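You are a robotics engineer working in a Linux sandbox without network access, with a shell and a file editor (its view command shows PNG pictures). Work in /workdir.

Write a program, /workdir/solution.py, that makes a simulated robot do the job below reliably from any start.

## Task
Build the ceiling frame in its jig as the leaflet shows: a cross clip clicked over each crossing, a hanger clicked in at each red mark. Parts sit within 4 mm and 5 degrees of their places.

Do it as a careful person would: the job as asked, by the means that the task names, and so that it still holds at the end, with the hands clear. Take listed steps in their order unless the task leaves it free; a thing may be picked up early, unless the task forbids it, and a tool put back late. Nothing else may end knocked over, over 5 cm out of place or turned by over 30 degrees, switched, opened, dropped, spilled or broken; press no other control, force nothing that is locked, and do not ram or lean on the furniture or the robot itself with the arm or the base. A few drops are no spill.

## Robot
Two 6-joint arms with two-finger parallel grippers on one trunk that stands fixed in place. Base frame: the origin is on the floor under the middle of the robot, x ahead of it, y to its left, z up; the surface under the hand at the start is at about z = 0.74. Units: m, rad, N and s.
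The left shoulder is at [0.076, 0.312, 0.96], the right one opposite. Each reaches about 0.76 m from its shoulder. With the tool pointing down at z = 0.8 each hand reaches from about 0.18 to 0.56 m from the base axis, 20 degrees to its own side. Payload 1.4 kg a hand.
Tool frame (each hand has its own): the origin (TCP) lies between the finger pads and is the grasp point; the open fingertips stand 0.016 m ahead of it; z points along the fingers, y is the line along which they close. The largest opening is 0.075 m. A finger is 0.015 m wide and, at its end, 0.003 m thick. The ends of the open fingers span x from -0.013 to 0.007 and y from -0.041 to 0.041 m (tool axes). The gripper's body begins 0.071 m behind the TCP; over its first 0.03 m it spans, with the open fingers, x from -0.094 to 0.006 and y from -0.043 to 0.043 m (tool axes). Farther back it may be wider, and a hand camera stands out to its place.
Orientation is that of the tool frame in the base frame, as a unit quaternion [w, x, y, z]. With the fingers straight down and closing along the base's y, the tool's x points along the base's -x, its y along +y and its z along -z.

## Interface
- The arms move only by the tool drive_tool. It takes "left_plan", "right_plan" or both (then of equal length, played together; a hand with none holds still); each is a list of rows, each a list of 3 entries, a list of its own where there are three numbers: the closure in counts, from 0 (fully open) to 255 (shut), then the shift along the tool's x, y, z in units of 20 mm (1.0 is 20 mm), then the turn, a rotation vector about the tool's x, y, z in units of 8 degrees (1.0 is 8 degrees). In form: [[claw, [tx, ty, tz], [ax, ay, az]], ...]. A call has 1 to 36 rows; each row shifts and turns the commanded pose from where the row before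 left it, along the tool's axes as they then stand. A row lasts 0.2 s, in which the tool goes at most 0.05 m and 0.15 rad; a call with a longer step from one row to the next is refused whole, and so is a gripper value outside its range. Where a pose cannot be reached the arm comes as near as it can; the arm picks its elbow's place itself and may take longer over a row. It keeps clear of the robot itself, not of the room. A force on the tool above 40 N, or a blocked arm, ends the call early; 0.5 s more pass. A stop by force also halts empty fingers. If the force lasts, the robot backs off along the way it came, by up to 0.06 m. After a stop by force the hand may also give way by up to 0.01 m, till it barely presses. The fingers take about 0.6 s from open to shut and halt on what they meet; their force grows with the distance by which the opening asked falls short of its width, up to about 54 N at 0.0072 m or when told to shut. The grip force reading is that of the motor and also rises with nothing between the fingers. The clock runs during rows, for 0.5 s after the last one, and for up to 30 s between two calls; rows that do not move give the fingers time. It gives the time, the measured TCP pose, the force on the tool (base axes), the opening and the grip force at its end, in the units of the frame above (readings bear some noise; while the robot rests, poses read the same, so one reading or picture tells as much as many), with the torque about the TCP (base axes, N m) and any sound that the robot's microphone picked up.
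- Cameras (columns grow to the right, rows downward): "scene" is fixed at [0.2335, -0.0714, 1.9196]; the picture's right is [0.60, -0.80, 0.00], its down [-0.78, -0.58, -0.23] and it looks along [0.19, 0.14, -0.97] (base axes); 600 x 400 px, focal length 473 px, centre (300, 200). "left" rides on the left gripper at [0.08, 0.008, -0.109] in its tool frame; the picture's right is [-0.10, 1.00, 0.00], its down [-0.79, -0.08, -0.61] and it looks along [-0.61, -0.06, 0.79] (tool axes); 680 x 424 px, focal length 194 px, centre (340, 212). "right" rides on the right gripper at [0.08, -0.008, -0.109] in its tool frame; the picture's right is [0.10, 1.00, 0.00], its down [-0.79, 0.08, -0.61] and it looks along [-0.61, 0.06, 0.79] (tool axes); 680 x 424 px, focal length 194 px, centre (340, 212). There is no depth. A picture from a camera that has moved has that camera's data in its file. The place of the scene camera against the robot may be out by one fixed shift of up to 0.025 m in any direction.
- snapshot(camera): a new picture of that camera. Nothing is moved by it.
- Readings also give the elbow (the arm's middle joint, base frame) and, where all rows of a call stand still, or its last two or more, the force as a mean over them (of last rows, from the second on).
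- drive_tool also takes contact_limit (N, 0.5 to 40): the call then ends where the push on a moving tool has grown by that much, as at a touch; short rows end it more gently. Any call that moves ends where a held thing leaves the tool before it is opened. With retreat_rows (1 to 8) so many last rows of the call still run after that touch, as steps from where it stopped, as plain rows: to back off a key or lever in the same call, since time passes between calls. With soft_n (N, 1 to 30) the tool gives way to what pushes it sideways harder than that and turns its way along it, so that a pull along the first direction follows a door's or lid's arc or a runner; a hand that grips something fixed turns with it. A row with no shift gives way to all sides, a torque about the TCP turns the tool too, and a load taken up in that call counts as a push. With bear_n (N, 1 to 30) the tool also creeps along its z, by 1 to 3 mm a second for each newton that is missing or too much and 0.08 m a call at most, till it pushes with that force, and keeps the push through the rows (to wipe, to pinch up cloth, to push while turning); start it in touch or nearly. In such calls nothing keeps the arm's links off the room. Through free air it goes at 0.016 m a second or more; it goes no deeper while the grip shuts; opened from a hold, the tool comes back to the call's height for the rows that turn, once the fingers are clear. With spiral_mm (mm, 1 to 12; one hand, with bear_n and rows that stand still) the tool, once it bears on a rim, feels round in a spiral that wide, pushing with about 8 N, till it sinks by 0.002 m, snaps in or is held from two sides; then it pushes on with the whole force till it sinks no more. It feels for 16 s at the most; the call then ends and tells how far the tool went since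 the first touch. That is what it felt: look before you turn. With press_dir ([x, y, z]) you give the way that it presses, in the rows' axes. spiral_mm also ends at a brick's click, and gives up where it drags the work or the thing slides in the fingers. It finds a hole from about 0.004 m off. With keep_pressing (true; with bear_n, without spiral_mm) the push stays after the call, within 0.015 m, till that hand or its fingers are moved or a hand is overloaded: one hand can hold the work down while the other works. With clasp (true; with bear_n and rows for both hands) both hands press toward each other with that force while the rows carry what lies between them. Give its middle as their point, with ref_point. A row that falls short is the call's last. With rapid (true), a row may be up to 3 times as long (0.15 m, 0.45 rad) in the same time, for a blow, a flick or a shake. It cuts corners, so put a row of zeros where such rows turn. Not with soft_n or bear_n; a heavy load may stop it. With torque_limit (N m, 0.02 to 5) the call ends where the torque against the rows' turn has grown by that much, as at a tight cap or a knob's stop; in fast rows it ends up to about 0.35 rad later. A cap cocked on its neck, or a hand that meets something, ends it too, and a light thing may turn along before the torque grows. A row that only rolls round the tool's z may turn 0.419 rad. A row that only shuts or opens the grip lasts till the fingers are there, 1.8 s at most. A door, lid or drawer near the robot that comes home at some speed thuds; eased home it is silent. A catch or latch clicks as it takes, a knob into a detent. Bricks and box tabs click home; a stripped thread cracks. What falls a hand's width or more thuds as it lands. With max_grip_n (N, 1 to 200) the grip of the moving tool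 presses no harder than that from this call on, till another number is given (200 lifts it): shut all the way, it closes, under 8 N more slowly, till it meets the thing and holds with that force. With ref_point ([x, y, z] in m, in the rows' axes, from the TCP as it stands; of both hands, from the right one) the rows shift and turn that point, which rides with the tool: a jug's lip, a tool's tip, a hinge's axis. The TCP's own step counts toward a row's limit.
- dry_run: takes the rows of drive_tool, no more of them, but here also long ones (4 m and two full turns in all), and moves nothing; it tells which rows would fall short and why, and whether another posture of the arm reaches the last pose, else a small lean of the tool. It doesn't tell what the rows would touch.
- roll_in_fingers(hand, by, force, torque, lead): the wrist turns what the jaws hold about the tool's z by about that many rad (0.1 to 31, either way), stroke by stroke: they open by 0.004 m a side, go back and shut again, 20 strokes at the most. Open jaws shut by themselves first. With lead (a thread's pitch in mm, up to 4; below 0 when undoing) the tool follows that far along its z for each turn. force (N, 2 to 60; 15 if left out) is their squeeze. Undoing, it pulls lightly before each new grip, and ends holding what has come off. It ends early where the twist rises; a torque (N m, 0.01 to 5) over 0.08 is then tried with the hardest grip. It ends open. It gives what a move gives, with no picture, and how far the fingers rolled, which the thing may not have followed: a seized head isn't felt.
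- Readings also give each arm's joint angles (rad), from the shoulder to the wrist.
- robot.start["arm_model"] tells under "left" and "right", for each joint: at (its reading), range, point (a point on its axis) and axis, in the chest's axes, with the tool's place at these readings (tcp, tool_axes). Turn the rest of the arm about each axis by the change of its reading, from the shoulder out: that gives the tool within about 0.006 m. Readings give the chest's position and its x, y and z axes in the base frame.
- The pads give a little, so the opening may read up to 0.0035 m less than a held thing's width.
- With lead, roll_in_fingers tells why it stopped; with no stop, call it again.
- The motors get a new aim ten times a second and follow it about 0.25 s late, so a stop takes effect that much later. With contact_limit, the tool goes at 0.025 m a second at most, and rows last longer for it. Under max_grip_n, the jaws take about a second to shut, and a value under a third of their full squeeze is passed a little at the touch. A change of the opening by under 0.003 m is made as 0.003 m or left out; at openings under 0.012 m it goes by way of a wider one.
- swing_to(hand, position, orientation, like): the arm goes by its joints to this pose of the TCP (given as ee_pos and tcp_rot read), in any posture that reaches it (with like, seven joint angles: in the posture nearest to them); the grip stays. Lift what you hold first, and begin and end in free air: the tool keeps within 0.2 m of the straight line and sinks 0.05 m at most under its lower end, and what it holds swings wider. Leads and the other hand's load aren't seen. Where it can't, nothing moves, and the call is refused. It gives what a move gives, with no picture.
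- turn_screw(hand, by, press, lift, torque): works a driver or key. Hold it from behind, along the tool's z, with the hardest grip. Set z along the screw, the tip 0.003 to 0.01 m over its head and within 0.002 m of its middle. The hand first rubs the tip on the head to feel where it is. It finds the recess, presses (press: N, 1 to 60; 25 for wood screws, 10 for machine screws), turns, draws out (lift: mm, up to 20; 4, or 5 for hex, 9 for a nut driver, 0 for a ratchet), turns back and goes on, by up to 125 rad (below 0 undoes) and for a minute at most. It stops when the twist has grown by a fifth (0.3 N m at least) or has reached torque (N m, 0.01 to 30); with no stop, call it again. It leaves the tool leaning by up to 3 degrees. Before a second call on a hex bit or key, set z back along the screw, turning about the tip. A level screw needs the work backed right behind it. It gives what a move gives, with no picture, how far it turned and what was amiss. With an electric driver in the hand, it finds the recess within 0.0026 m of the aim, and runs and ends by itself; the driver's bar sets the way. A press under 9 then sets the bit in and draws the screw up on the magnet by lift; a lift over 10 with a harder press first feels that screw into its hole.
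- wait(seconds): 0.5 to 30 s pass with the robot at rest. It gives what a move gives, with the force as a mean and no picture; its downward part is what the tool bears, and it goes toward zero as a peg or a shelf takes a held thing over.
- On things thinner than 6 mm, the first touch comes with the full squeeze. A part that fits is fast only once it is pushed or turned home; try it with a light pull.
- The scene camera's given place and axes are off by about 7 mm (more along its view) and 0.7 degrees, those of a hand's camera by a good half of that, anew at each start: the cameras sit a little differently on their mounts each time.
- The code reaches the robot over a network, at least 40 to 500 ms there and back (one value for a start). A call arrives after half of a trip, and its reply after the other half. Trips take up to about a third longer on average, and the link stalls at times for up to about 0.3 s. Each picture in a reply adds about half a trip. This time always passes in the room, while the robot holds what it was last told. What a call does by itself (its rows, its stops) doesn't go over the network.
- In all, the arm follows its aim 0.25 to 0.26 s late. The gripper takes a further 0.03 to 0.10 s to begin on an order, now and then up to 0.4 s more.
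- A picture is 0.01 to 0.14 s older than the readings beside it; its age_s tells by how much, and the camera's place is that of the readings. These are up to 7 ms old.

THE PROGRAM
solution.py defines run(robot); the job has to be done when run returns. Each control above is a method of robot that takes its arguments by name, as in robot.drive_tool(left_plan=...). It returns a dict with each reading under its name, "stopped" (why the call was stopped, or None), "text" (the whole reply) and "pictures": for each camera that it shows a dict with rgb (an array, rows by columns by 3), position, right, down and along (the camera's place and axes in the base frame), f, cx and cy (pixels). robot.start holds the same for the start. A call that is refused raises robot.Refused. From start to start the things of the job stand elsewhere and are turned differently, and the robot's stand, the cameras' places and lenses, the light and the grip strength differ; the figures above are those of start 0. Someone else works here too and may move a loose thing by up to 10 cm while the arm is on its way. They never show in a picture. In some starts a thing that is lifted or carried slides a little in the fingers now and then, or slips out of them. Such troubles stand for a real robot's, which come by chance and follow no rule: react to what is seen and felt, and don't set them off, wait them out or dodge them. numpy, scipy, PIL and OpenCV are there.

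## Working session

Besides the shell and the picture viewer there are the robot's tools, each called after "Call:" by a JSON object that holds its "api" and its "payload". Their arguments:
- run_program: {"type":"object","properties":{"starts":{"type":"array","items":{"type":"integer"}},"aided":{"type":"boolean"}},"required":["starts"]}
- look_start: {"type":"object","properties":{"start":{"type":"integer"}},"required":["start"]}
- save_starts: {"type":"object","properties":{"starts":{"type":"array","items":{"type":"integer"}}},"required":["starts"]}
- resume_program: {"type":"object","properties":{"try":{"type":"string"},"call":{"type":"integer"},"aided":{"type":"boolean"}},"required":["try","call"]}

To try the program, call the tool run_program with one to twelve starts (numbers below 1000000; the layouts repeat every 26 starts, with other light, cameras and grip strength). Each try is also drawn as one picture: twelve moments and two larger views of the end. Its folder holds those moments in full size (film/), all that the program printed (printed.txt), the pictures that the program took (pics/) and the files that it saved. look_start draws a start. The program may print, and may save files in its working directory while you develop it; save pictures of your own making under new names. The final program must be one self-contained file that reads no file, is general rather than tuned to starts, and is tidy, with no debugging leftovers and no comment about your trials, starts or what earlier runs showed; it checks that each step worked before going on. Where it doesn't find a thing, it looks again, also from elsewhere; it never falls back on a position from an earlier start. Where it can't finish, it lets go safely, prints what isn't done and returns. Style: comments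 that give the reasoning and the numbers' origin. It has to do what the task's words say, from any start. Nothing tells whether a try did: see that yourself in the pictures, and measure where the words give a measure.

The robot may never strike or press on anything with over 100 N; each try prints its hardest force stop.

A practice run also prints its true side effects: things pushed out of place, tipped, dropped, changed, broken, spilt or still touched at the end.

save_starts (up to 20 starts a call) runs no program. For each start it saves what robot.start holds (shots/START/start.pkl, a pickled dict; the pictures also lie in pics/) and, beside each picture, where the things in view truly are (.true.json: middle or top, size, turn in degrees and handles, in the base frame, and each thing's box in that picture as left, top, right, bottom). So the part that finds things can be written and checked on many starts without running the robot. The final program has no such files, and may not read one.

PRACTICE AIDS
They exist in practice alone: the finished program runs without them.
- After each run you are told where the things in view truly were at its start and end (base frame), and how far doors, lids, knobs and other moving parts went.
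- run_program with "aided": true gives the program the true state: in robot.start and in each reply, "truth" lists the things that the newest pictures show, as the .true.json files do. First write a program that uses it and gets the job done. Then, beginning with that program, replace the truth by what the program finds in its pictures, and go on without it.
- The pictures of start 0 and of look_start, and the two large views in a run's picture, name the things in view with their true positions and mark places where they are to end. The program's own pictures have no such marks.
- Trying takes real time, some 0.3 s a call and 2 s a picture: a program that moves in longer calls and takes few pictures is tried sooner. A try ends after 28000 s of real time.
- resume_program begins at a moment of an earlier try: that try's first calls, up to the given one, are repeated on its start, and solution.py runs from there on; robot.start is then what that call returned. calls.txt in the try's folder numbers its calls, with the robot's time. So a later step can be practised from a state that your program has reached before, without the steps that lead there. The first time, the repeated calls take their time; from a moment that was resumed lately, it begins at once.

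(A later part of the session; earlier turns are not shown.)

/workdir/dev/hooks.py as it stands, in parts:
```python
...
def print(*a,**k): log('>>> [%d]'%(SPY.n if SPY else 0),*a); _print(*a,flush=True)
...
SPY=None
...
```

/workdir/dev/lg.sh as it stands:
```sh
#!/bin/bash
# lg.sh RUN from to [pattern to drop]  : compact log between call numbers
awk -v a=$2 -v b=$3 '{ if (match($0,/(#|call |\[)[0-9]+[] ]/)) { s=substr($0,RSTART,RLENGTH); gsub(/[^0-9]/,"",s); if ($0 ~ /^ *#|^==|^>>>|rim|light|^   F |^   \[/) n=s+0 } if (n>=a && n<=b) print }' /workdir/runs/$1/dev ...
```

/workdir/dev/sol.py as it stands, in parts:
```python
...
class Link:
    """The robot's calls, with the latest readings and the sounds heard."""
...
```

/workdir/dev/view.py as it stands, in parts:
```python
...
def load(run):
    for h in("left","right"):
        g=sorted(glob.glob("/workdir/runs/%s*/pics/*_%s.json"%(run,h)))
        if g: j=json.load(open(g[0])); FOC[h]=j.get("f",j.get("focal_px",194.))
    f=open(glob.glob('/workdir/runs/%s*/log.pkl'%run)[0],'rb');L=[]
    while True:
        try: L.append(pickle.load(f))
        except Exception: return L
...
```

```bash
cd /workdir/dev && cat >> hooks.py <<'EOF'
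_drive=Link.drive
def _drive2(self,arguments):
    if SPY and (SPY.n>CAP[0] or _time.time()-SPY.t0>CAP[1]): raise SystemExit('dev cap')
    return _drive(self,arguments)
Link.drive=_drive2; CAP=[1100,3600]
EOF
cat util.py; export OMP_NUM_THREADS=1 OPENBLAS_NUM_THREADS=1; python - <<'EOF'
from view import *
L=load('016_start22')
c=[r for r in L if r[0]=='call' and r[2]=='snapshot' and r[4].get('truth')]
print(len(c)); r=c[100]; print(r[1]); 
for t in r[4]['truth']: print(t)
c=[r for r in L if r[0]=='call' and r[2]!='snapshot']
print(c[200][4])
EOF
```

```text
import sys,pickle,time,json; sys.path.insert(0,'/workdir/dev')
from sol import *
from PIL import Image
np.set_printoptions(precision=2,suppress=True,linewidth=170)
def q2R(q): return Rotation.from_quat([q[1],q[2],q[3],q[0]]).as_matrix()
def overlay(pic,bodies,scale=2,others=None):
    o=cv2.resize(pic.rgb,None,fx=scale,fy=scale,interpolation=cv2.INTER_CUBIC)
    for k,(sh,T) in enumerate(bodies):
        P,D=visible_edges(pic,sh,T,[b for j,b in enumerate(bodies) if j!=k and not isinstance(b[0],Fingers)])
        if len(P)==0: continue
        uv=pic.project(carry(T,P))[0]; q=pic.offsets(carry(T,P),D@T[:3,:3].T,1.0)[2]
        for u,g in zip((uv+.5)*scale-.5,q): cv2.circle(o,(int(u[0]*16),int(u[1]*16)),int(6*scale),(0,255,0) if g>.4 else (255,0,0),-1,cv2.LINE_AA,4)
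    return np.ascontiguousarray(o[::-1,::-1])
def sheet(tiles,cols,name='v/a.png'):
    H=max(t.shape[0] for t in tiles);W=max(t.shape[1] for t in tiles)
    M=np.zeros((H*((len(tiles)+cols-1)//cols),W*cols,3),np.uint8)
    for k,t in enumerate(tiles): M[k//cols*H:k//cols*H+t.shape[0],k%cols*W:k%cols*W+t.shape[1]]=t
    Image.fromarray(M).save('/workdir/'+name)
def label(t,s):
    t=np.ascontiguousarray(t); cv2.putText(t,s,(3,14),0,.45,(0,0,0),3); cv2.putText(t,s,(3,14),0,.45,(255,255,0),1); return t
def things(i):
    th={}
    for c in('scene','left','right'):
        for t in json.load(open(f'/workdir/shots/{i}/pics/000_{c}.true.json'))['things']: th[(t['name'],tuple(t['centre']))]=t
    return list(th.values())
KINDS={'s':SHORTS,'l':LONGS,'g':CLIPS,'c':HANGERS}
def truthpose(t):
    R=about(2,t['yaw']*DEG)
    if t['tilt']>45: R=R@about(1,t['tilt']*DEG)
    return pose(np.array(t['centre'])-R[:,2]*t['size'][2]/2,R)
def true_parts(i): return [Part(KINDS[t['name'][0]],truthpose(t)) for t in things(i%26) if t['name']!='leaflet']
def true_jig(i):
    o=pickle.load(open('/workdir/dev/jigs.pkl','rb')); p=o[i%26,'left'][2][:2,3]*.6+o[i%26,'right'][2][:2,3]*.4
    return pose((round((p[0]-.335)/.05)*.05+.335,round((p[1]-.025)/.05)*.05+.025,TABLE))
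235
280
{'name': 'short ceiling channel', 'centre': [0.336, 0.2, 0.761], 'size': [0.24, 0.047, 0.018], 'yaw': 0.0, 'tilt': 0, 'foot_top_z': [0.752, 0.77]}
{'name': 'short ceiling channel', 'centre': [0.336, 0.076, 0.761], 'size': [0.24, 0.047, 0.018], 'yaw': 0.0, 'tilt': 0, 'foot_top_z': [0.752, 0.77]}
{'name': 'short ceiling channel', 'centre': [0.335, -0.051, 0.761], 'size': [0.24, 0.047, 0.018], 'yaw': -180.0, 'tilt': 0, 'foot_top_z': [0.752, 0.77]}
{'name': 'long ceiling channel', 'centre': [0.275, 0.076, 0.779], 'size': [0.34, 0.047, 0.018], 'yaw': 90.0, 'tilt': 0, 'foot_top_z': [0.77, 0.788]}
{'name': 'long ceiling channel', 'centre': [0.395, 0.075, 0.779], 'size': [0.34, 0.047, 0.018], 'yaw': 90.0, 'tilt': 0, 'foot_top_z': [0.77, 0.788]}
{'name': 'gold cross clip', 'centre': [0.275, -0.051, 0.775], 'size': [0.052, 0.036, 0.03], 'yaw': -1.0, 'tilt': 0, 'foot_top_z': [0.76, 0.79]}
{'name': 'gold cross clip', 'centre': [0.327, 0.431, 0.755], 'size': [0.052, 0.036, 0.03], 'yaw': -93.0, 'tilt': 180, 'foot_top_z': [0.74, 0.77]}
{'name': 'gold cross clip', 'centre': [0.563, 0.125, 0.755], 'size': [0.052, 0.036, 0.03], 'yaw': -100.0, 'tilt': 0, 'foot_top_z': [0.74, 0.77]}
{'name': 'gold cross clip', 'centre': [0.533, 0.038, 0.755], 'size': [0.052, 0.036, 0.03], 'yaw': 3.0, 'tilt': 0, 'foot_top_z': [0.74, 0.77]}
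{'name': 'gold cross clip', 'centre': [0.543, -0.065, 0.755], 'size': [0.052, 0.036, 0.03], 'yaw': -8.0, 'tilt': 0, 'foot_top_z': [0.74, 0.77]}
{'name': 'gold cross clip', 'centre': [0.532, -0.121, 0.755], 'size': [0.052, 0.036, 0.03], 'yaw': 3.0, 'tilt': 0, 'foot_top_z': [0.74, 0.77]}
{'name': 'ceiling hanger', 'centre': [0.234, -0.338, 0.753], 'size': [0.032, 0.036, 0.105], 'yaw': 179.0, 'tilt': 96, 'foot_top_z': [0.732, 0.774]}
{'name': 'ceiling hanger', 'centre': [0.325, -0.34, 0.792], 'size': [0.032, 0.036, 0.105], 'yaw': -94.0, 'tilt': 0, 'foot_top_z': [0.74, 0.845]}
{'name': 'ceiling hanger', 'centre': [0.419, -0.435, 0.753], 'size': [0.032, 0.036, 0.105], 'yaw': -84.0, 'tilt': 96, 'foot_top_z': [0.732, 0.774]}
{'name': 'ceiling hanger', 'centre': [0.405, -0.336, 0.753], 'size': [0.032, 0.036, 0.105], 'yaw': -44.0, 'tilt': 96, 'foot_top_z': [0.732, 0.774]}
{'stopped': None, 'text': "t: 606.7\nleft_ee_pos: [0.2455, 0.5022, 0.9713]\nleft_tcp_rot: [-0.012, -0.404, 0.914, -0.022]\nleft_force: [0.9, 0.1, -0.9]\nleft_torque: [0.0, -0.03, -0.02]\nleft_opening: 0.0751\nleft_gripper_force: 0.0\nleft_joint angles: [-0.845, 0.213, 0.0, 1.632, 1.337, 1.541, -0.012]\nleft_elbow: [0.1099, 0.3571, 1.2179]\nright_ee_pos: [0.2755, 0.0812, 0.797]\nright_tcp_rot: [-0.036, 0.721, -0.691, -0.037]\nright_force: [0.4, 0.8, 9.5]\nright_torque: [0.08, -0.07, -0.04]\nright_opening: 0.051\nright_gripper_force: 55.1\nright_joint angles: [1.087, 0.857, 0.0, 1.328, 0.867, 1.518, -0.525]\nright_elbow: [0.1621, -0.1059, 1.133]\nright joints allow a turn about the tool's z of: [2.618, -1.571]\nchest position: [-0.0001, 0.0, 0.96]\nchest axes: [[1.0, 0.0, 0.0001], [0.0, 1.0, 0.0], [-0.0001, 0.0, 1.0]]", 't': 606.7, 'left_ee_pos': [0.2455, 0.5022, 0.9713], 'left_tcp_rot': [-0.012, -0.404, 0.914, -0.022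], 'left_force': [0.9, 0.1, -0.9], 'left_torque': [0.0, -0.03, -0.02], 'left_opening': 0.0751, 'left_gripper_force': 0.0, 'left_joint angles': [-0.845, 0.213, 0.0, 1.632, 1.337, 1.541, -0.012], 'left_elbow': [0.1099, 0.3571, 1.2179], 'right_ee_pos': [0.2755, 0.0812, 0.797], 'right_tcp_rot': [-0.036, 0.721, -0.691, -0.037], 'right_force': [0.4, 0.8, 9.5], 'right_torque': [0.08, -0.07, -0.04], 'right_opening': 0.051, 'right_gripper_force': 55.1, 'right_joint angles': [1.087, 0.857, 0.0, 1.328, 0.867, 1.518, -0.525], 'right_elbow': [0.1621, -0.1059, 1.133], "right joints allow a turn about the tool's z of": [2.618, -1.571], 'chest position': [-0.0001, 0.0, 0.96], 'chest axes': [[1.0, 0.0, 0.0001], [0.0, 1.0, 0.0], [-0.0001, 0.0, 1.0]], 'truth': [{'name': 'short ceiling channel', 'centre': [0.336, 0.2, 0.761], 'size': [0.24, 0.047, 0.018], 'yaw': 0.0, 'tilt': 0, 'foot_top_z': [0.752, 0.77]}, {'name': 'short ceiling channel', 'centre': [0.334, 0.076, 0.761], 'size': [0.24, 0.047, 0.018], 'yaw': 0.0, 'tilt': 0, 'foot_top_z': [0.752, 0.77]}, {'name': 'short ceiling channel', 'centre': [0.335, -0.05, 0.761], 'size': [0.24, 0.047, 0.018], 'yaw': -180.0, 'tilt': 0, 'foot_top_z': [0.752, 0.77]}, {'name': 'long ceiling channel', 'centre': [0.275, 0.076, 0.779], 'size': [0.34, 0.047, 0.018], 'yaw': 90.0, 'tilt': 0, 'foot_top_z': [0.77, 0.788]}, {'name': 'long ceiling channel', 'centre': [0.395, 0.075, 0.779], 'size': [0.34, 0.047, 0.018], 'yaw': 90.0, 'tilt': 0, 'foot_top_z': [0.77, 0.788]}, {'name': 'gold cross clip', 'centre': [0.275, -0.051, 0.775], 'size': [0.052, 0.036, 0.03], 'yaw': -1.0, 'tilt': 0, 'foot_top_z': [0.76, 0.79]}, {'name': 'gold cross clip', 'centre': [0.327, 0.431, 0.755], 'size': [0.052, 0.036, 0.03], 'yaw': -93.0, 'tilt': 180, 'foot_top_z': [0.74, 0.77]}, {'name':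 'gold cross clip', 'centre': [0.563, 0.125, 0.755], 'size': [0.052, 0.036, 0.03], 'yaw': -100.0, 'tilt': 0, 'foot_top_z': [0.74, 0.77]}, {'name': 'gold cross clip', 'centre': [0.533, 0.038, 0.755], 'size': [0.052, 0.036, 0.03], 'yaw': 3.0, 'tilt': 0, 'foot_top_z': [0.74, 0.77]}, {'name': 'gold cross clip', 'centre': [0.541, -0.051, 0.755], 'size': [0.052, 0.036, 0.03], 'yaw': -26.0, 'tilt': 0, 'foot_top_z': [0.74, 0.77]}, {'name': 'gold cross clip', 'centre': [0.275, 0.076, 0.777], 'size': [0.052, 0.036, 0.03], 'yaw': 1.0, 'tilt': 3, 'foot_top_z': [0.76, 0.793]}, {'name': 'ceiling hanger', 'centre': [0.234, -0.338, 0.753], 'size': [0.032, 0.036, 0.105], 'yaw': 179.0, 'tilt': 96, 'foot_top_z': [0.732, 0.774]}, {'name': 'ceiling hanger', 'centre': [0.325, -0.34, 0.792], 'size': [0.032, 0.036, 0.105], 'yaw': -94.0, 'tilt': 0, 'foot_top_z': [0.74, 0.845]}, {'name': 'ceiling hanger', 'centre': [0.419, -0.435, 0.753], 'size': [0.032, 0.036, 0.105], 'yaw': -84.0, 'tilt': 96, 'foot_top_z': [0.732, 0.774]}, {'name': 'ceiling hanger', 'centre': [0.405, -0.336, 0.753], 'size': [0.032, 0.036, 0.105], 'yaw': -44.0, 'tilt': 96, 'foot_top_z': [0.732, 0.774]}, {'name': 'leaflet', 'centre': [0.708, 0.042, 0.873], 'size': [0.42, 0.193, 0.265], 'yaw': -87.0, 'tilt': 0, 'foot_top_z': [0.74, 1.005]}]}
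```

```bash
cd /workdir && dev/lg.sh 016_start22 226 392
```

```text
 #226 held long  sc 0.76 seen 0.53 odd 0.1 [0. -0.1 -0.1] [-0. 0. -0.]
 aim [1. 0. 1.4 0. -0.1 0.1] worst 1.3 1.6 seat [0. 0.]
== call 226 t 422 : aimed, seated 4/15
 rim 10 [227] [-0.4 -1. 0.2] [-0.2 0.3 -0.2] F [1.1 0.6 1.2] M [0.03 0.1 0.04] 0.0467
 light [228] [-0.6 -1.1 -0.2] [-0.2 0.2 -0.] F [-0.5 -1.1 2.7] M [-0.02 0.06 -0.02] 0.0467
 #229 held long  sc 0.78 seen 0.53 odd 0.2 [-0.1 0.3 0.2] [0.4 -0. 0.]
 seen [-0.3 -0.5 -0. -0. 0.2 -0.3] 1.3 0.2
 #233 part long  sc 0.79 seen 0.65 odd 1.2 [-0.4 -0.9 0.3] [0.1 0.3 -0.2]
 inspect [1.5 0.7]
== call 233 t 434 : advanced, seated 5/15
picking clip left [0.523, 0.313, 0.754] lean 0 [0. 0. 21.]
 #237 part clip sc 0.66 seen 0.73 odd 1.6 [0.8 0.7 0.7] [-0.5 -0.2 0.4]
 #237 part clip sc 0.71 seen 0.89 odd 1.9 [1. 1.6 -0.2] [-0.3 -0.4 1.3]
 #240 part clip sc 0.66 seen 0.73 odd 1.5 [0. -0.5 0.7] [-0.3 -0.2 -0.4]
 #244 held clip sc 0.69 seen 0.74 odd 1.3 [-0.1 -1.4 -0.9] [-1.6 -0.7 0.4]
 #244 held clip sc 0.71 seen 0.74 odd 0.6 [0. -1.6 -1.] [-2. -1. 0.5]
picked 0.051 [0.2 1. 0.3 1.5 0.7 -0.1]
to seat [-60. -125. 20.] up 1.0 lean 2
 #246 held clip sc 0.71 seen 0.74 odd 0.5 [-0.2 0.7 -0.2] [1.2 0.1 0.4]
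 #246 held clip sc 0.74 seen 0.74 odd 0.2 [-0.2 0.5 -0.3] [0.7 -0. 0.3]
 #246 part long  sc 0.70 seen 0.24 odd 0.6 [-0. 0.1 0.2] [-0.2 0.7 -0.2]
 #246 part short  sc 0.80 seen 0.41 odd 1.0 [0.4 -0.8 -0.4] [-0.7 0.2 0.]
 aim [0.7 -0.2 3.5 0.4 0. 0.6] worst 1.0 3.6 seat [-1.3 -0.5]
== call 246 t 464 : aimed, seated 5/15
 rim 28 [247] [0.8 1. 15.4] [0. 0.2 -0.] F [1.4 -2.5 -0.6] M [0.02 0.01 0.02] 0.051
 rim 10 [248] [-0.1 -0.7 2.1] [-0.4 0.2 -0.1] F [-2. 2. 2.6] M [-0.04 -0.02 -0.01] 0.051
 light [249] [0.3 -1. 1.8] [-0.5 0.2 -0.1] F [-0.7 0.9 4.8] M [-0.03 -0.05 -0.01] 0.051
 #250 held clip sc 0.68 seen 0.63 odd 0.8 [0.3 0.2 0.9] [-0.2 -0. 0.]
 #250 held clip sc 0.71 seen 0.63 odd 0.3 [0.4 0.6 0.9] [1.4 -0.1 -0.1]
 seen [1.4 0.9 2.4 0.9 0.2 -0.] 1.7 2.8
 F 8 [251] [1.3 0.9 1.3] [0.5 0.2 0.1] F [1.2 -2.1 9.1] M [-0.08 -0.11 0.01] 0.051
 [252] heard: snap
 F 13 [252] [1.7 1.2 -0.1] [0.2 -0.4 0.2] F [-1.5 -0.5 16.2] M [-0.21 -0.4 0.05] 0.051
== call 255 t 485 : advanced, seated 6/15
picking clip left [0.523, 0.217, 0.754] lean 8 [0. 0. 21.]
 #258 part clip sc 0.64 seen 0.74 odd 2.9 [-3. -3.2 1.3] [-0.1 -0.7 0.1]
 #258 part clip sc 0.72 seen 0.89 odd 1.3 [0.3 0.8 -0.] [0. -0.4 0.6]
 #261 part clip sc 0.66 seen 0.75 odd 2.1 [-0.1 -0.5 0.1] [-0.2 -0.6 0.7]
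 #266 held clip sc 0.65 seen 0.76 odd 1.8 [2.4 -2.4 -1.1] [-1.1 -1.8 0.5]
 #266 held clip sc 0.65 seen 0.76 odd 0.5 [3. -3. -1.7] [-1.4 -2.2 0.3]
picked 0.0513 [0.3 3.5 -0.1 2.2 0.9 -0.4]
to seat [-60. 0. 20.] up 1.0 lean 5
 #268 held clip sc 0.70 seen 0.76 odd 0.9 [0.4 2.2 1.] [2.1 -0.3 0.6]
 #268 held clip sc 0.71 seen 0.76 odd 0.5 [0.4 2.2 1.] [1.9 -0.5 0.6]
 #268 part long  sc 0.67 seen 0.42 odd 0.5 [0.2 -0.2 -0.2] [-0.2 0.7 -0.]
 #268 part short  sc 0.82 seen 0.38 odd 0.9 [0.5 0.2 -0.9] [-0.7 0.2 -0.1]
 aim [1.2 0.6 6. 2.3 -0.2 0.5] worst 1.5 6.8 seat [-0.6 0.8]
 #270 held clip sc 0.70 seen 0.76 odd 0.3 [-0. -0.2 -0.1] [-0.4 -0.1 0.]
 #270 held clip sc 0.81 seen 0.41 odd 5.3 [0.8 0.7 -39.2] [52.9 2.1 1.2]
 #270 part long  sc 0.60 seen 0.49 odd 0.6 [0.1 0.4 -0.3] [0.7 -0.2 0.]
 #270 part short  sc 0.67 seen 0.43 odd 0.8 [0.2 0.4 0.1] [0.8 0.5 -0.2]
 aim [0.8 -0.3 -38.2 52.8 2.2 1.3] worst 7.9 52.9 seat [-0.5 1.2]
>>> [270] Trouble: a clip has slid in the fingers
to stopover [82. 352. 0.] up 1.0 lean 60
 #274 held clip sc 0.69 seen 0.85 odd 3.6 [-6. -2.6 -5.8] [-0.1 0.3 -2.3]
 #274 held clip sc 0.67 seen 0.47 odd 1.5 [-20. 0.9 -1.2] [0.5 7. 0.5]
 #280 part clip sc 0.64 seen 0.85 odd 4.1 [-3.4 1.8 1.4] [0.1 1.1 2.8]
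== call 280 t 532 : advanced, seated 6/15
picking clip right [0.54, -0.112, 0.754] lean 8 [0. 0. 21.]
 #284 part clip sc 0.74 seen 0.71 odd 1.7 [0.2 -0.5 -0.] [0.5 0.1 -0.5]
 #284 part clip sc 0.73 seen 0.76 odd 1.4 [0.6 -0.7 -0.3] [0.2 -0.3 -0.9]
 #286 part clip sc 0.74 seen 0.75 odd 2.3 [-0.2 0.9 -0.4] [0.7 -0.2 -0.3]
 #290 held clip sc 0.70 seen 0.75 odd 1.7 [1. 0.7 1.6] [1.4 -0.9 -0.2]
 #290 held clip sc 0.70 seen 0.75 odd 0.8 [1.1 0.7 1.6] [1.4 -1.1 -0.3]
picked 0.051 [0.1 -0.5 -0.8 -1.7 1.2 0.]
to seat [-60. 0. 20.] up 1.0 lean 6
 #292 held clip sc 0.79 seen 0.75 odd 0.6 [0.3 -1.1 0.3] [-1.3 -0.7 -0.1]
 #292 part long  sc 0.76 seen 0.47 odd 0.6 [0.2 -0.1 0.4] [-0.2 -0.5 0.2]
 #292 part short  sc 0.79 seen 0.37 odd 0.8 [-0.3 0.2 -0.3] [0.7 -0.5 0.2]
 aim [1.9 -0.6 2.5 -1.6 -0.2 -0.2] worst 2.1 3.0 seat [-0.1 1.1]
 #294 held clip sc 0.78 seen 0.75 odd 0.6 [0.2 -0.1 0.2] [0. -0.4 -0.2]
 #294 part long  sc 0.77 seen 0.47 odd 0.3 [0. 0.1 -0.2] [0.1 -0.5 -0.]
 #294 part short  sc 0.79 seen 0.36 odd 0.5 [-0.2 0.3 -0.5] [0.4 0.2 0.1]
 aim [0.5 -1.7 0.5 0.2 -0.8 -0.6] worst 2.0 0.9 seat [-0. 1.2]
 #296 held clip sc 0.77 seen 0.75 odd 0.4 [-0.2 0. -0.2] [-0. 0.3 0.1]
 #296 part long  sc 0.77 seen 0.47 odd 0.5 [-0.1 -0.5 -0.1] [-0. 0.2 0.1]
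 #296 part short  sc 0.77 seen 0.36 odd 0.4 [-0.3 -0.2 -0.1] [0.2 -0.1 0.]
 aim [-0.8 -0.9 -0.8 -0.1 0.4 0.2] worst 1.3 1.0 seat [-0.2 1.]
== call 296 t 564 : aimed, seated 6/15
 rim 28 [297] [0.1 -0.7 29.7] [-0.4 -0.4 -0.2] F [-0.5 -2.2 4.7] M [0.04 -0.13 -0.05] 0.051
 #299 held clip sc 0.78 seen 0.75 odd 0.2 [0.1 0.1 -0.] [0.2 -0.2 -0.]
 #299 part long  sc 0.77 seen 0.46 odd 0.4 [0.2 -0.1 0.5] [0.1 -0.2 0.]
 #299 part short  sc 0.77 seen 0.37 odd 0.2 [0.1 0.1 -0.1] [0.1 0.1 0.]
 aim [0.7 0.6 1. 0.2 -0.2 0.2] worst 1.1 1.2 seat [0.1 1.]
== call 299 t 571 : aimed, seated 6/15
 rim 28 [300] [-0.8 1.3 30.2] [0.3 0. -0.2] F [-1.1 -2.6 5.8] M [0.11 -0.1 -0.01] 0.051
 #302 held clip sc 0.77 seen 0.76 odd 0.2 [0.1 -0.3 0.2] [-0.3 -0.1 -0.1]
 #302 part long  sc 0.77 seen 0.47 odd 0.8 [-0.2 0.7 -0.3] [-0.1 0.3 -0.]
 #302 part short  sc 0.78 seen 0.36 odd 0.3 [0. 0.3 0.1] [-0.1 -0. -0.1]
 aim [0.2 -0.8 -1.2 -0.4 -0.1 -0.3] worst 1.0 1.3 seat [-0.2 1.4]
== call 302 t 578 : aimed, seated 6/15
 rim 28 [303] [0.6 -1.1 29.] [-0.5 -1. -0.3] F [-1.9 -4.2 6.1] M [0.08 -0.12 -0.01] 0.051
 #305 held clip sc 0.77 seen 0.75 odd 0.1 [-0. 0.1 -0.1] [0.2 0. 0.2]
 #305 part long  sc 0.77 seen 0.46 odd 0.4 [-0. 0.2 -0.3] [0.1 -0.3 -0.1]
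 #305 part short  sc 0.78 seen 0.37 odd 0.3 [0.2 0.1 -0.1] [-0. 0.2 0.1]
 aim [-0.3 0.4 1.3 0.4 -0.2 0.2] worst 0.6 1.5 seat [-0.2 1.4]
== call 305 t 586 : aimed, seated 6/15
 rim 28 [306] [-1.4 1.1 29.7] [-0.1 -0.2 -0.3] F [-0.4 0.4 8.] M [0.1 -0.15 -0.01] 0.051
 #308 held clip sc 0.77 seen 0.75 odd 0.2 [-0.1 0.1 0.1] [0.1 0.2 -0.1]
 #308 part long  sc 0.77 seen 0.47 odd 0.3 [0.1 -0.2 0.2] [-0.1 0.1 0.1]
 #308 part short  sc 0.79 seen 0.37 odd 0.3 [-0.1 -0.2 0.1] [0. -0.1 -0.1]
 aim [-0.2 -0.7 -1.7 -0.1 0.3 -0.] worst 0.7 1.9 seat [-0.1 1.3]
== call 308 t 594 : aimed, seated 6/15
 rim 28 [309] [0.2 -2.4 14.9] [-0.9 -0.4 -0.3] F [-0.7 -0.9 0.8] M [0.03 -0.07 -0.05] 0.051
 rim 10 [310] [0.1 -1.4 3.] [-0.7 -0.4 -0.4] F [0.3 -0.1 3.] M [0.04 -0.01 0.] 0.051
 light [311] [0.2 -1.3 2.7] [-0.6 -0.5 -0.4] F [1.3 2.3 7.8] M [0.06 -0.05 -0.02] 0.051
 #312 held clip sc 0.79 seen 0.62 odd 0.7 [-0.2 0.7 -0.5] [0.7 0.5 -0.]
 seen [0.6 -1.6 2.7 -0. 0.2 -0.3] 1.9 2.8
 F 8 [313] [-1. -1.3 2.4] [-0.2 0.2 -0.3] F [0.4 0.8 9.5] M [0.06 -0.07 -0.04] 0.051
 F 13 [314] [-1.9 -1.5 0.8] [-0.3 0.3 -0.3] F [-0.1 -1.5 14.] M [0.16 -0.15 0.] 0.051
 [315] heard: snap
 F 18 [315] [-2. -2.3 -0.6] [-0.5 0.1 -0.1] F [-1.1 -0.4 19.3] M [0.3 -0.36 -0.03] 0.051
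== call 318 t 615 : advanced, seated 7/15
picking clip left [0.396, 0.431, 0.754] lean 0 [0. 0. 27.]
 #322 part clip sc 0.16 seen 0.80 odd 0.9 [0.3 -0.2 0.7] [0.1 0.1 -2.2]
>>> [322] Trouble: a clip is not where it was
== call 330 t 644 : found again, seated 7/15
 truth err [('l', 3), ('l', 2), ('s', 2), ('s', 8), ('s', 6), ('c', 5), ('c', 9), ('c', 9), ('c', 6), ('c', 14), ('h', 22), ('h', 22), ('h', 20), ('h', 20), ('c', 19)]
picking clip left [0.557, 0.137, 0.754] lean 15 [0. 0. 21.]
 #333 part clip sc 0.67 seen 0.73 odd 2.3 [0.7 -3. -0.3] [-0.1 -0.8 -0.7]
 #333 part clip sc 0.71 seen 0.90 odd 2.1 [1.2 -2. -1.1] [-0.1 0.4 -0.7]
 #336 part clip sc 0.67 seen 0.77 odd 2.0 [0.5 1.6 -0.2] [0.2 -0.5 -0.1]
 #341 held clip sc 0.70 seen 0.78 odd 1.1 [0.9 -0.3 -1.] [0.5 -0.3 -0.3]
 #341 held clip sc 0.75 seen 0.74 odd 3.7 [-5.9 2.1 -22.7] [4.7 43.2 0.6]
picked 0.0513 [-1. 30.4 8.8 -42.8 0.6 -0.2]
to stopover [10. 477. 0.] up 1.0 lean 58
 #343 held clip sc 0.72 seen 0.51 odd 1.4 [0.4 1.1 -0.4] [-2.1 -0.7 -0.7]
 #343 held clip sc 0.81 seen 0.52 odd 3.2 [-3. 23.3 -0.3] [-1.9 -0.4 -0.3]
 #349 part clip sc 0.82 seen 0.68 odd 4.6 [-4. 4. 5.8] [0.3 -0.3 1.3]
== call 349 t 687 : advanced, seated 7/15
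picking clip left [0.317, 0.555, 0.76] lean 0 [0. 0. 27.]
 #352 part clip sc 0.21 seen 0.78 odd 3.8 [4.8 15.8 0.7] [-2.8 1.4 3.8]
>>> [352] Trouble: a clip is not where it was
== call 360 t 712 : found again, seated 7/15
 truth err [('l', 3), ('l', 2), ('s', 2), ('s', 8), ('s', 6), ('c', 5), ('c', 9), ('c', 7), ('c', 6), ('h', 22), ('h', 22), ('h', 20), ('h', 20), ('c', 19), ('c', 22)]
picking clip right [0.548, -0.057, 0.754] lean 23 [0. 0. 21.]
 #364 part clip sc 0.74 seen 0.77 odd 4.9 [-2.5 12.8 0.6] [0.2 -0.2 -15.9]
 #364 part clip sc 0.73 seen 0.71 odd 2.1 [-0.6 -2.4 -1.] [0.2 0.1 -2.1]
 #367 part clip sc 0.77 seen 0.78 odd 2.6 [0.1 1.9 -0.] [0.2 -0.6 -1.7]
 #372 held clip sc 0.80 seen 0.79 odd 3.4 [-1.2 2. 0.4] [0.6 -0.5 -0.8]
picked 0.051 [0.1 -1.7 -3.7 -1.2 0.7 0.7]
to seat [-60. 125. 20.] up 1.0 lean 21
 #374 held clip sc 0.74 seen 0.79 odd 1.3 [0.6 -0.5 -0.1] [0.5 -1.3 -0.6]
 #374 part long  sc 0.71 seen 0.28 odd 1.2 [-0.5 -0.6 -1.] [0.4 0.3 0.3]
 #374 part short  sc 0.83 seen 0.30 odd 1.3 [0.2 0.5 -1.4] [1.2 0.2 -0.]
 aim [3.6 -1.2 -0.6 0.2 -1.1 -0.5] worst 4.1 1.2 seat [-0.9 0.3]
 #376 held clip sc 0.76 seen 0.79 odd 0.4 [-0. -0.2 0.1] [-0.2 0.1 0.3]
 #376 part long  sc 0.75 seen 0.28 odd 0.4 [-0.2 -0.3 -0.1] [0. -0.1 -0.]
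 #376 part short  sc 0.80 seen 0.30 odd 0.2 [0. -0.1 -0.1] [0.2 -0.1 -0.1]
 aim [0.5 -1.1 -0.3 -0.3 0.1 -0.1] worst 1.3 0.4 seat [-1.1 0.3]
== call 376 t 750 : aimed, seated 7/15
 rim 28 [377] [-1.2 0.4 26.4] [-0.1 -0.3 -0.1] F [-0.5 -3.5 3.7] M [0.03 -0.12 -0.04] 0.051
 #379 held clip sc 0.75 seen 0.79 odd 0.1 [0. -0. -0.] [0.1 -0.1 0.]
 #379 part long  sc 0.74 seen 0.28 odd 0.6 [0.2 0.2 0.3] [-0.2 -1. 0.]
 #379 part short  sc 0.83 seen 0.29 odd 0.3 [-0.1 0.3 -0.2] [-0.2 -0.1 0.]
 aim [-1.1 0.2 0.9 0.1 -0.2 0.1] worst 1.2 1.0 seat [-0.9 0.6]
== call 379 t 758 : aimed, seated 7/15
 rim 28 [380] [-1.5 2. 28.1] [0.2 0. -0.2] F [-1.2 -2.8 2.9] M [0.07 -0.07 -0.02] 0.051
 #382 held clip sc 0.71 seen 0.79 odd 0.3 [-0.1 0.2 -0.1] [-0. 0.2 0.3]
 #382 held clip sc 0.71 seen 0.79 odd 0.2 [-0.1 0.2 -0.1] [-0.1 0.2 0.4]
 #382 part long  sc 0.73 seen 0.28 odd 0.5 [0.1 0.2 -0.] [0.1 0.8 0.]
 #382 part short  sc 0.83 seen 0.30 odd 0.2 [-0.1 -0.1 0.2] [-0. 0. -0.]
 aim [-0.3 1.4 2. 0.4 0.2 0.3] worst 1.6 2.2 seat [-0.9 0.5]
== call 382 t 766 : aimed, seated 7/15
 rim 28 [383] [-0. 0.9 29.1] [0.2 -0.5 -0.1] F [0.1 0.7 5.5] M [0.03 -0.08 -0.04] 0.051
 #385 held clip sc 0.76 seen 0.79 odd 0.3 [0. -0.1 0.1] [0.1 0.1 -0.3]
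 #385 part long  sc 0.75 seen 0.28 odd 0.2 [-0.1 0.1 0.] [0. 0.2 -0.]
 #385 part short  sc 0.81 seen 0.29 odd 0.3 [0.1 0.3 -0.1] [0.1 -0. 0.]
 aim [0.3 -0.9 -0.9 -0.1 0.2 -0.4] worst 1.2 1.0 seat [-1. 0.8]
== call 385 t 773 : aimed, seated 7/15
 rim 28 [386] [-1.4 1. 28.5] [0.2 -0.3 -0.1] F [-1.6 -1.8 3.5] M [0.04 -0.07 -0.03] 0.051
 #388 held clip sc 0.75 seen 0.78 odd 0.1 [0. -0.1 0.] [0. -0.1 -0.1]
 #388 part long  sc 0.73 seen 0.28 odd 0.4 [0.1 0.2 -0.4] [0.2 -0.1 -0.]
 #388 part short  sc 0.82 seen 0.29 odd 0.2 [0.1 -0.2 0.1] [0. 0.1 0.]
 aim [0.4 -0.8 -1.7 -0. -0.1 -0.] worst 0.9 1.8 seat [-0.8 0.6]
== call 388 t 781 : aimed, seated 7/15
 rim 28 [389] [-1. -0.1 28.1] [-0.1 -0.6 -0.3] F [-1.6 -1.7 5.8] M [0.02 -0.09 -0.05] 0.051
>>> [390] Trouble: a clip does not go in
to stopover [-112. -261. 0.] up 1.0 lean 21
```

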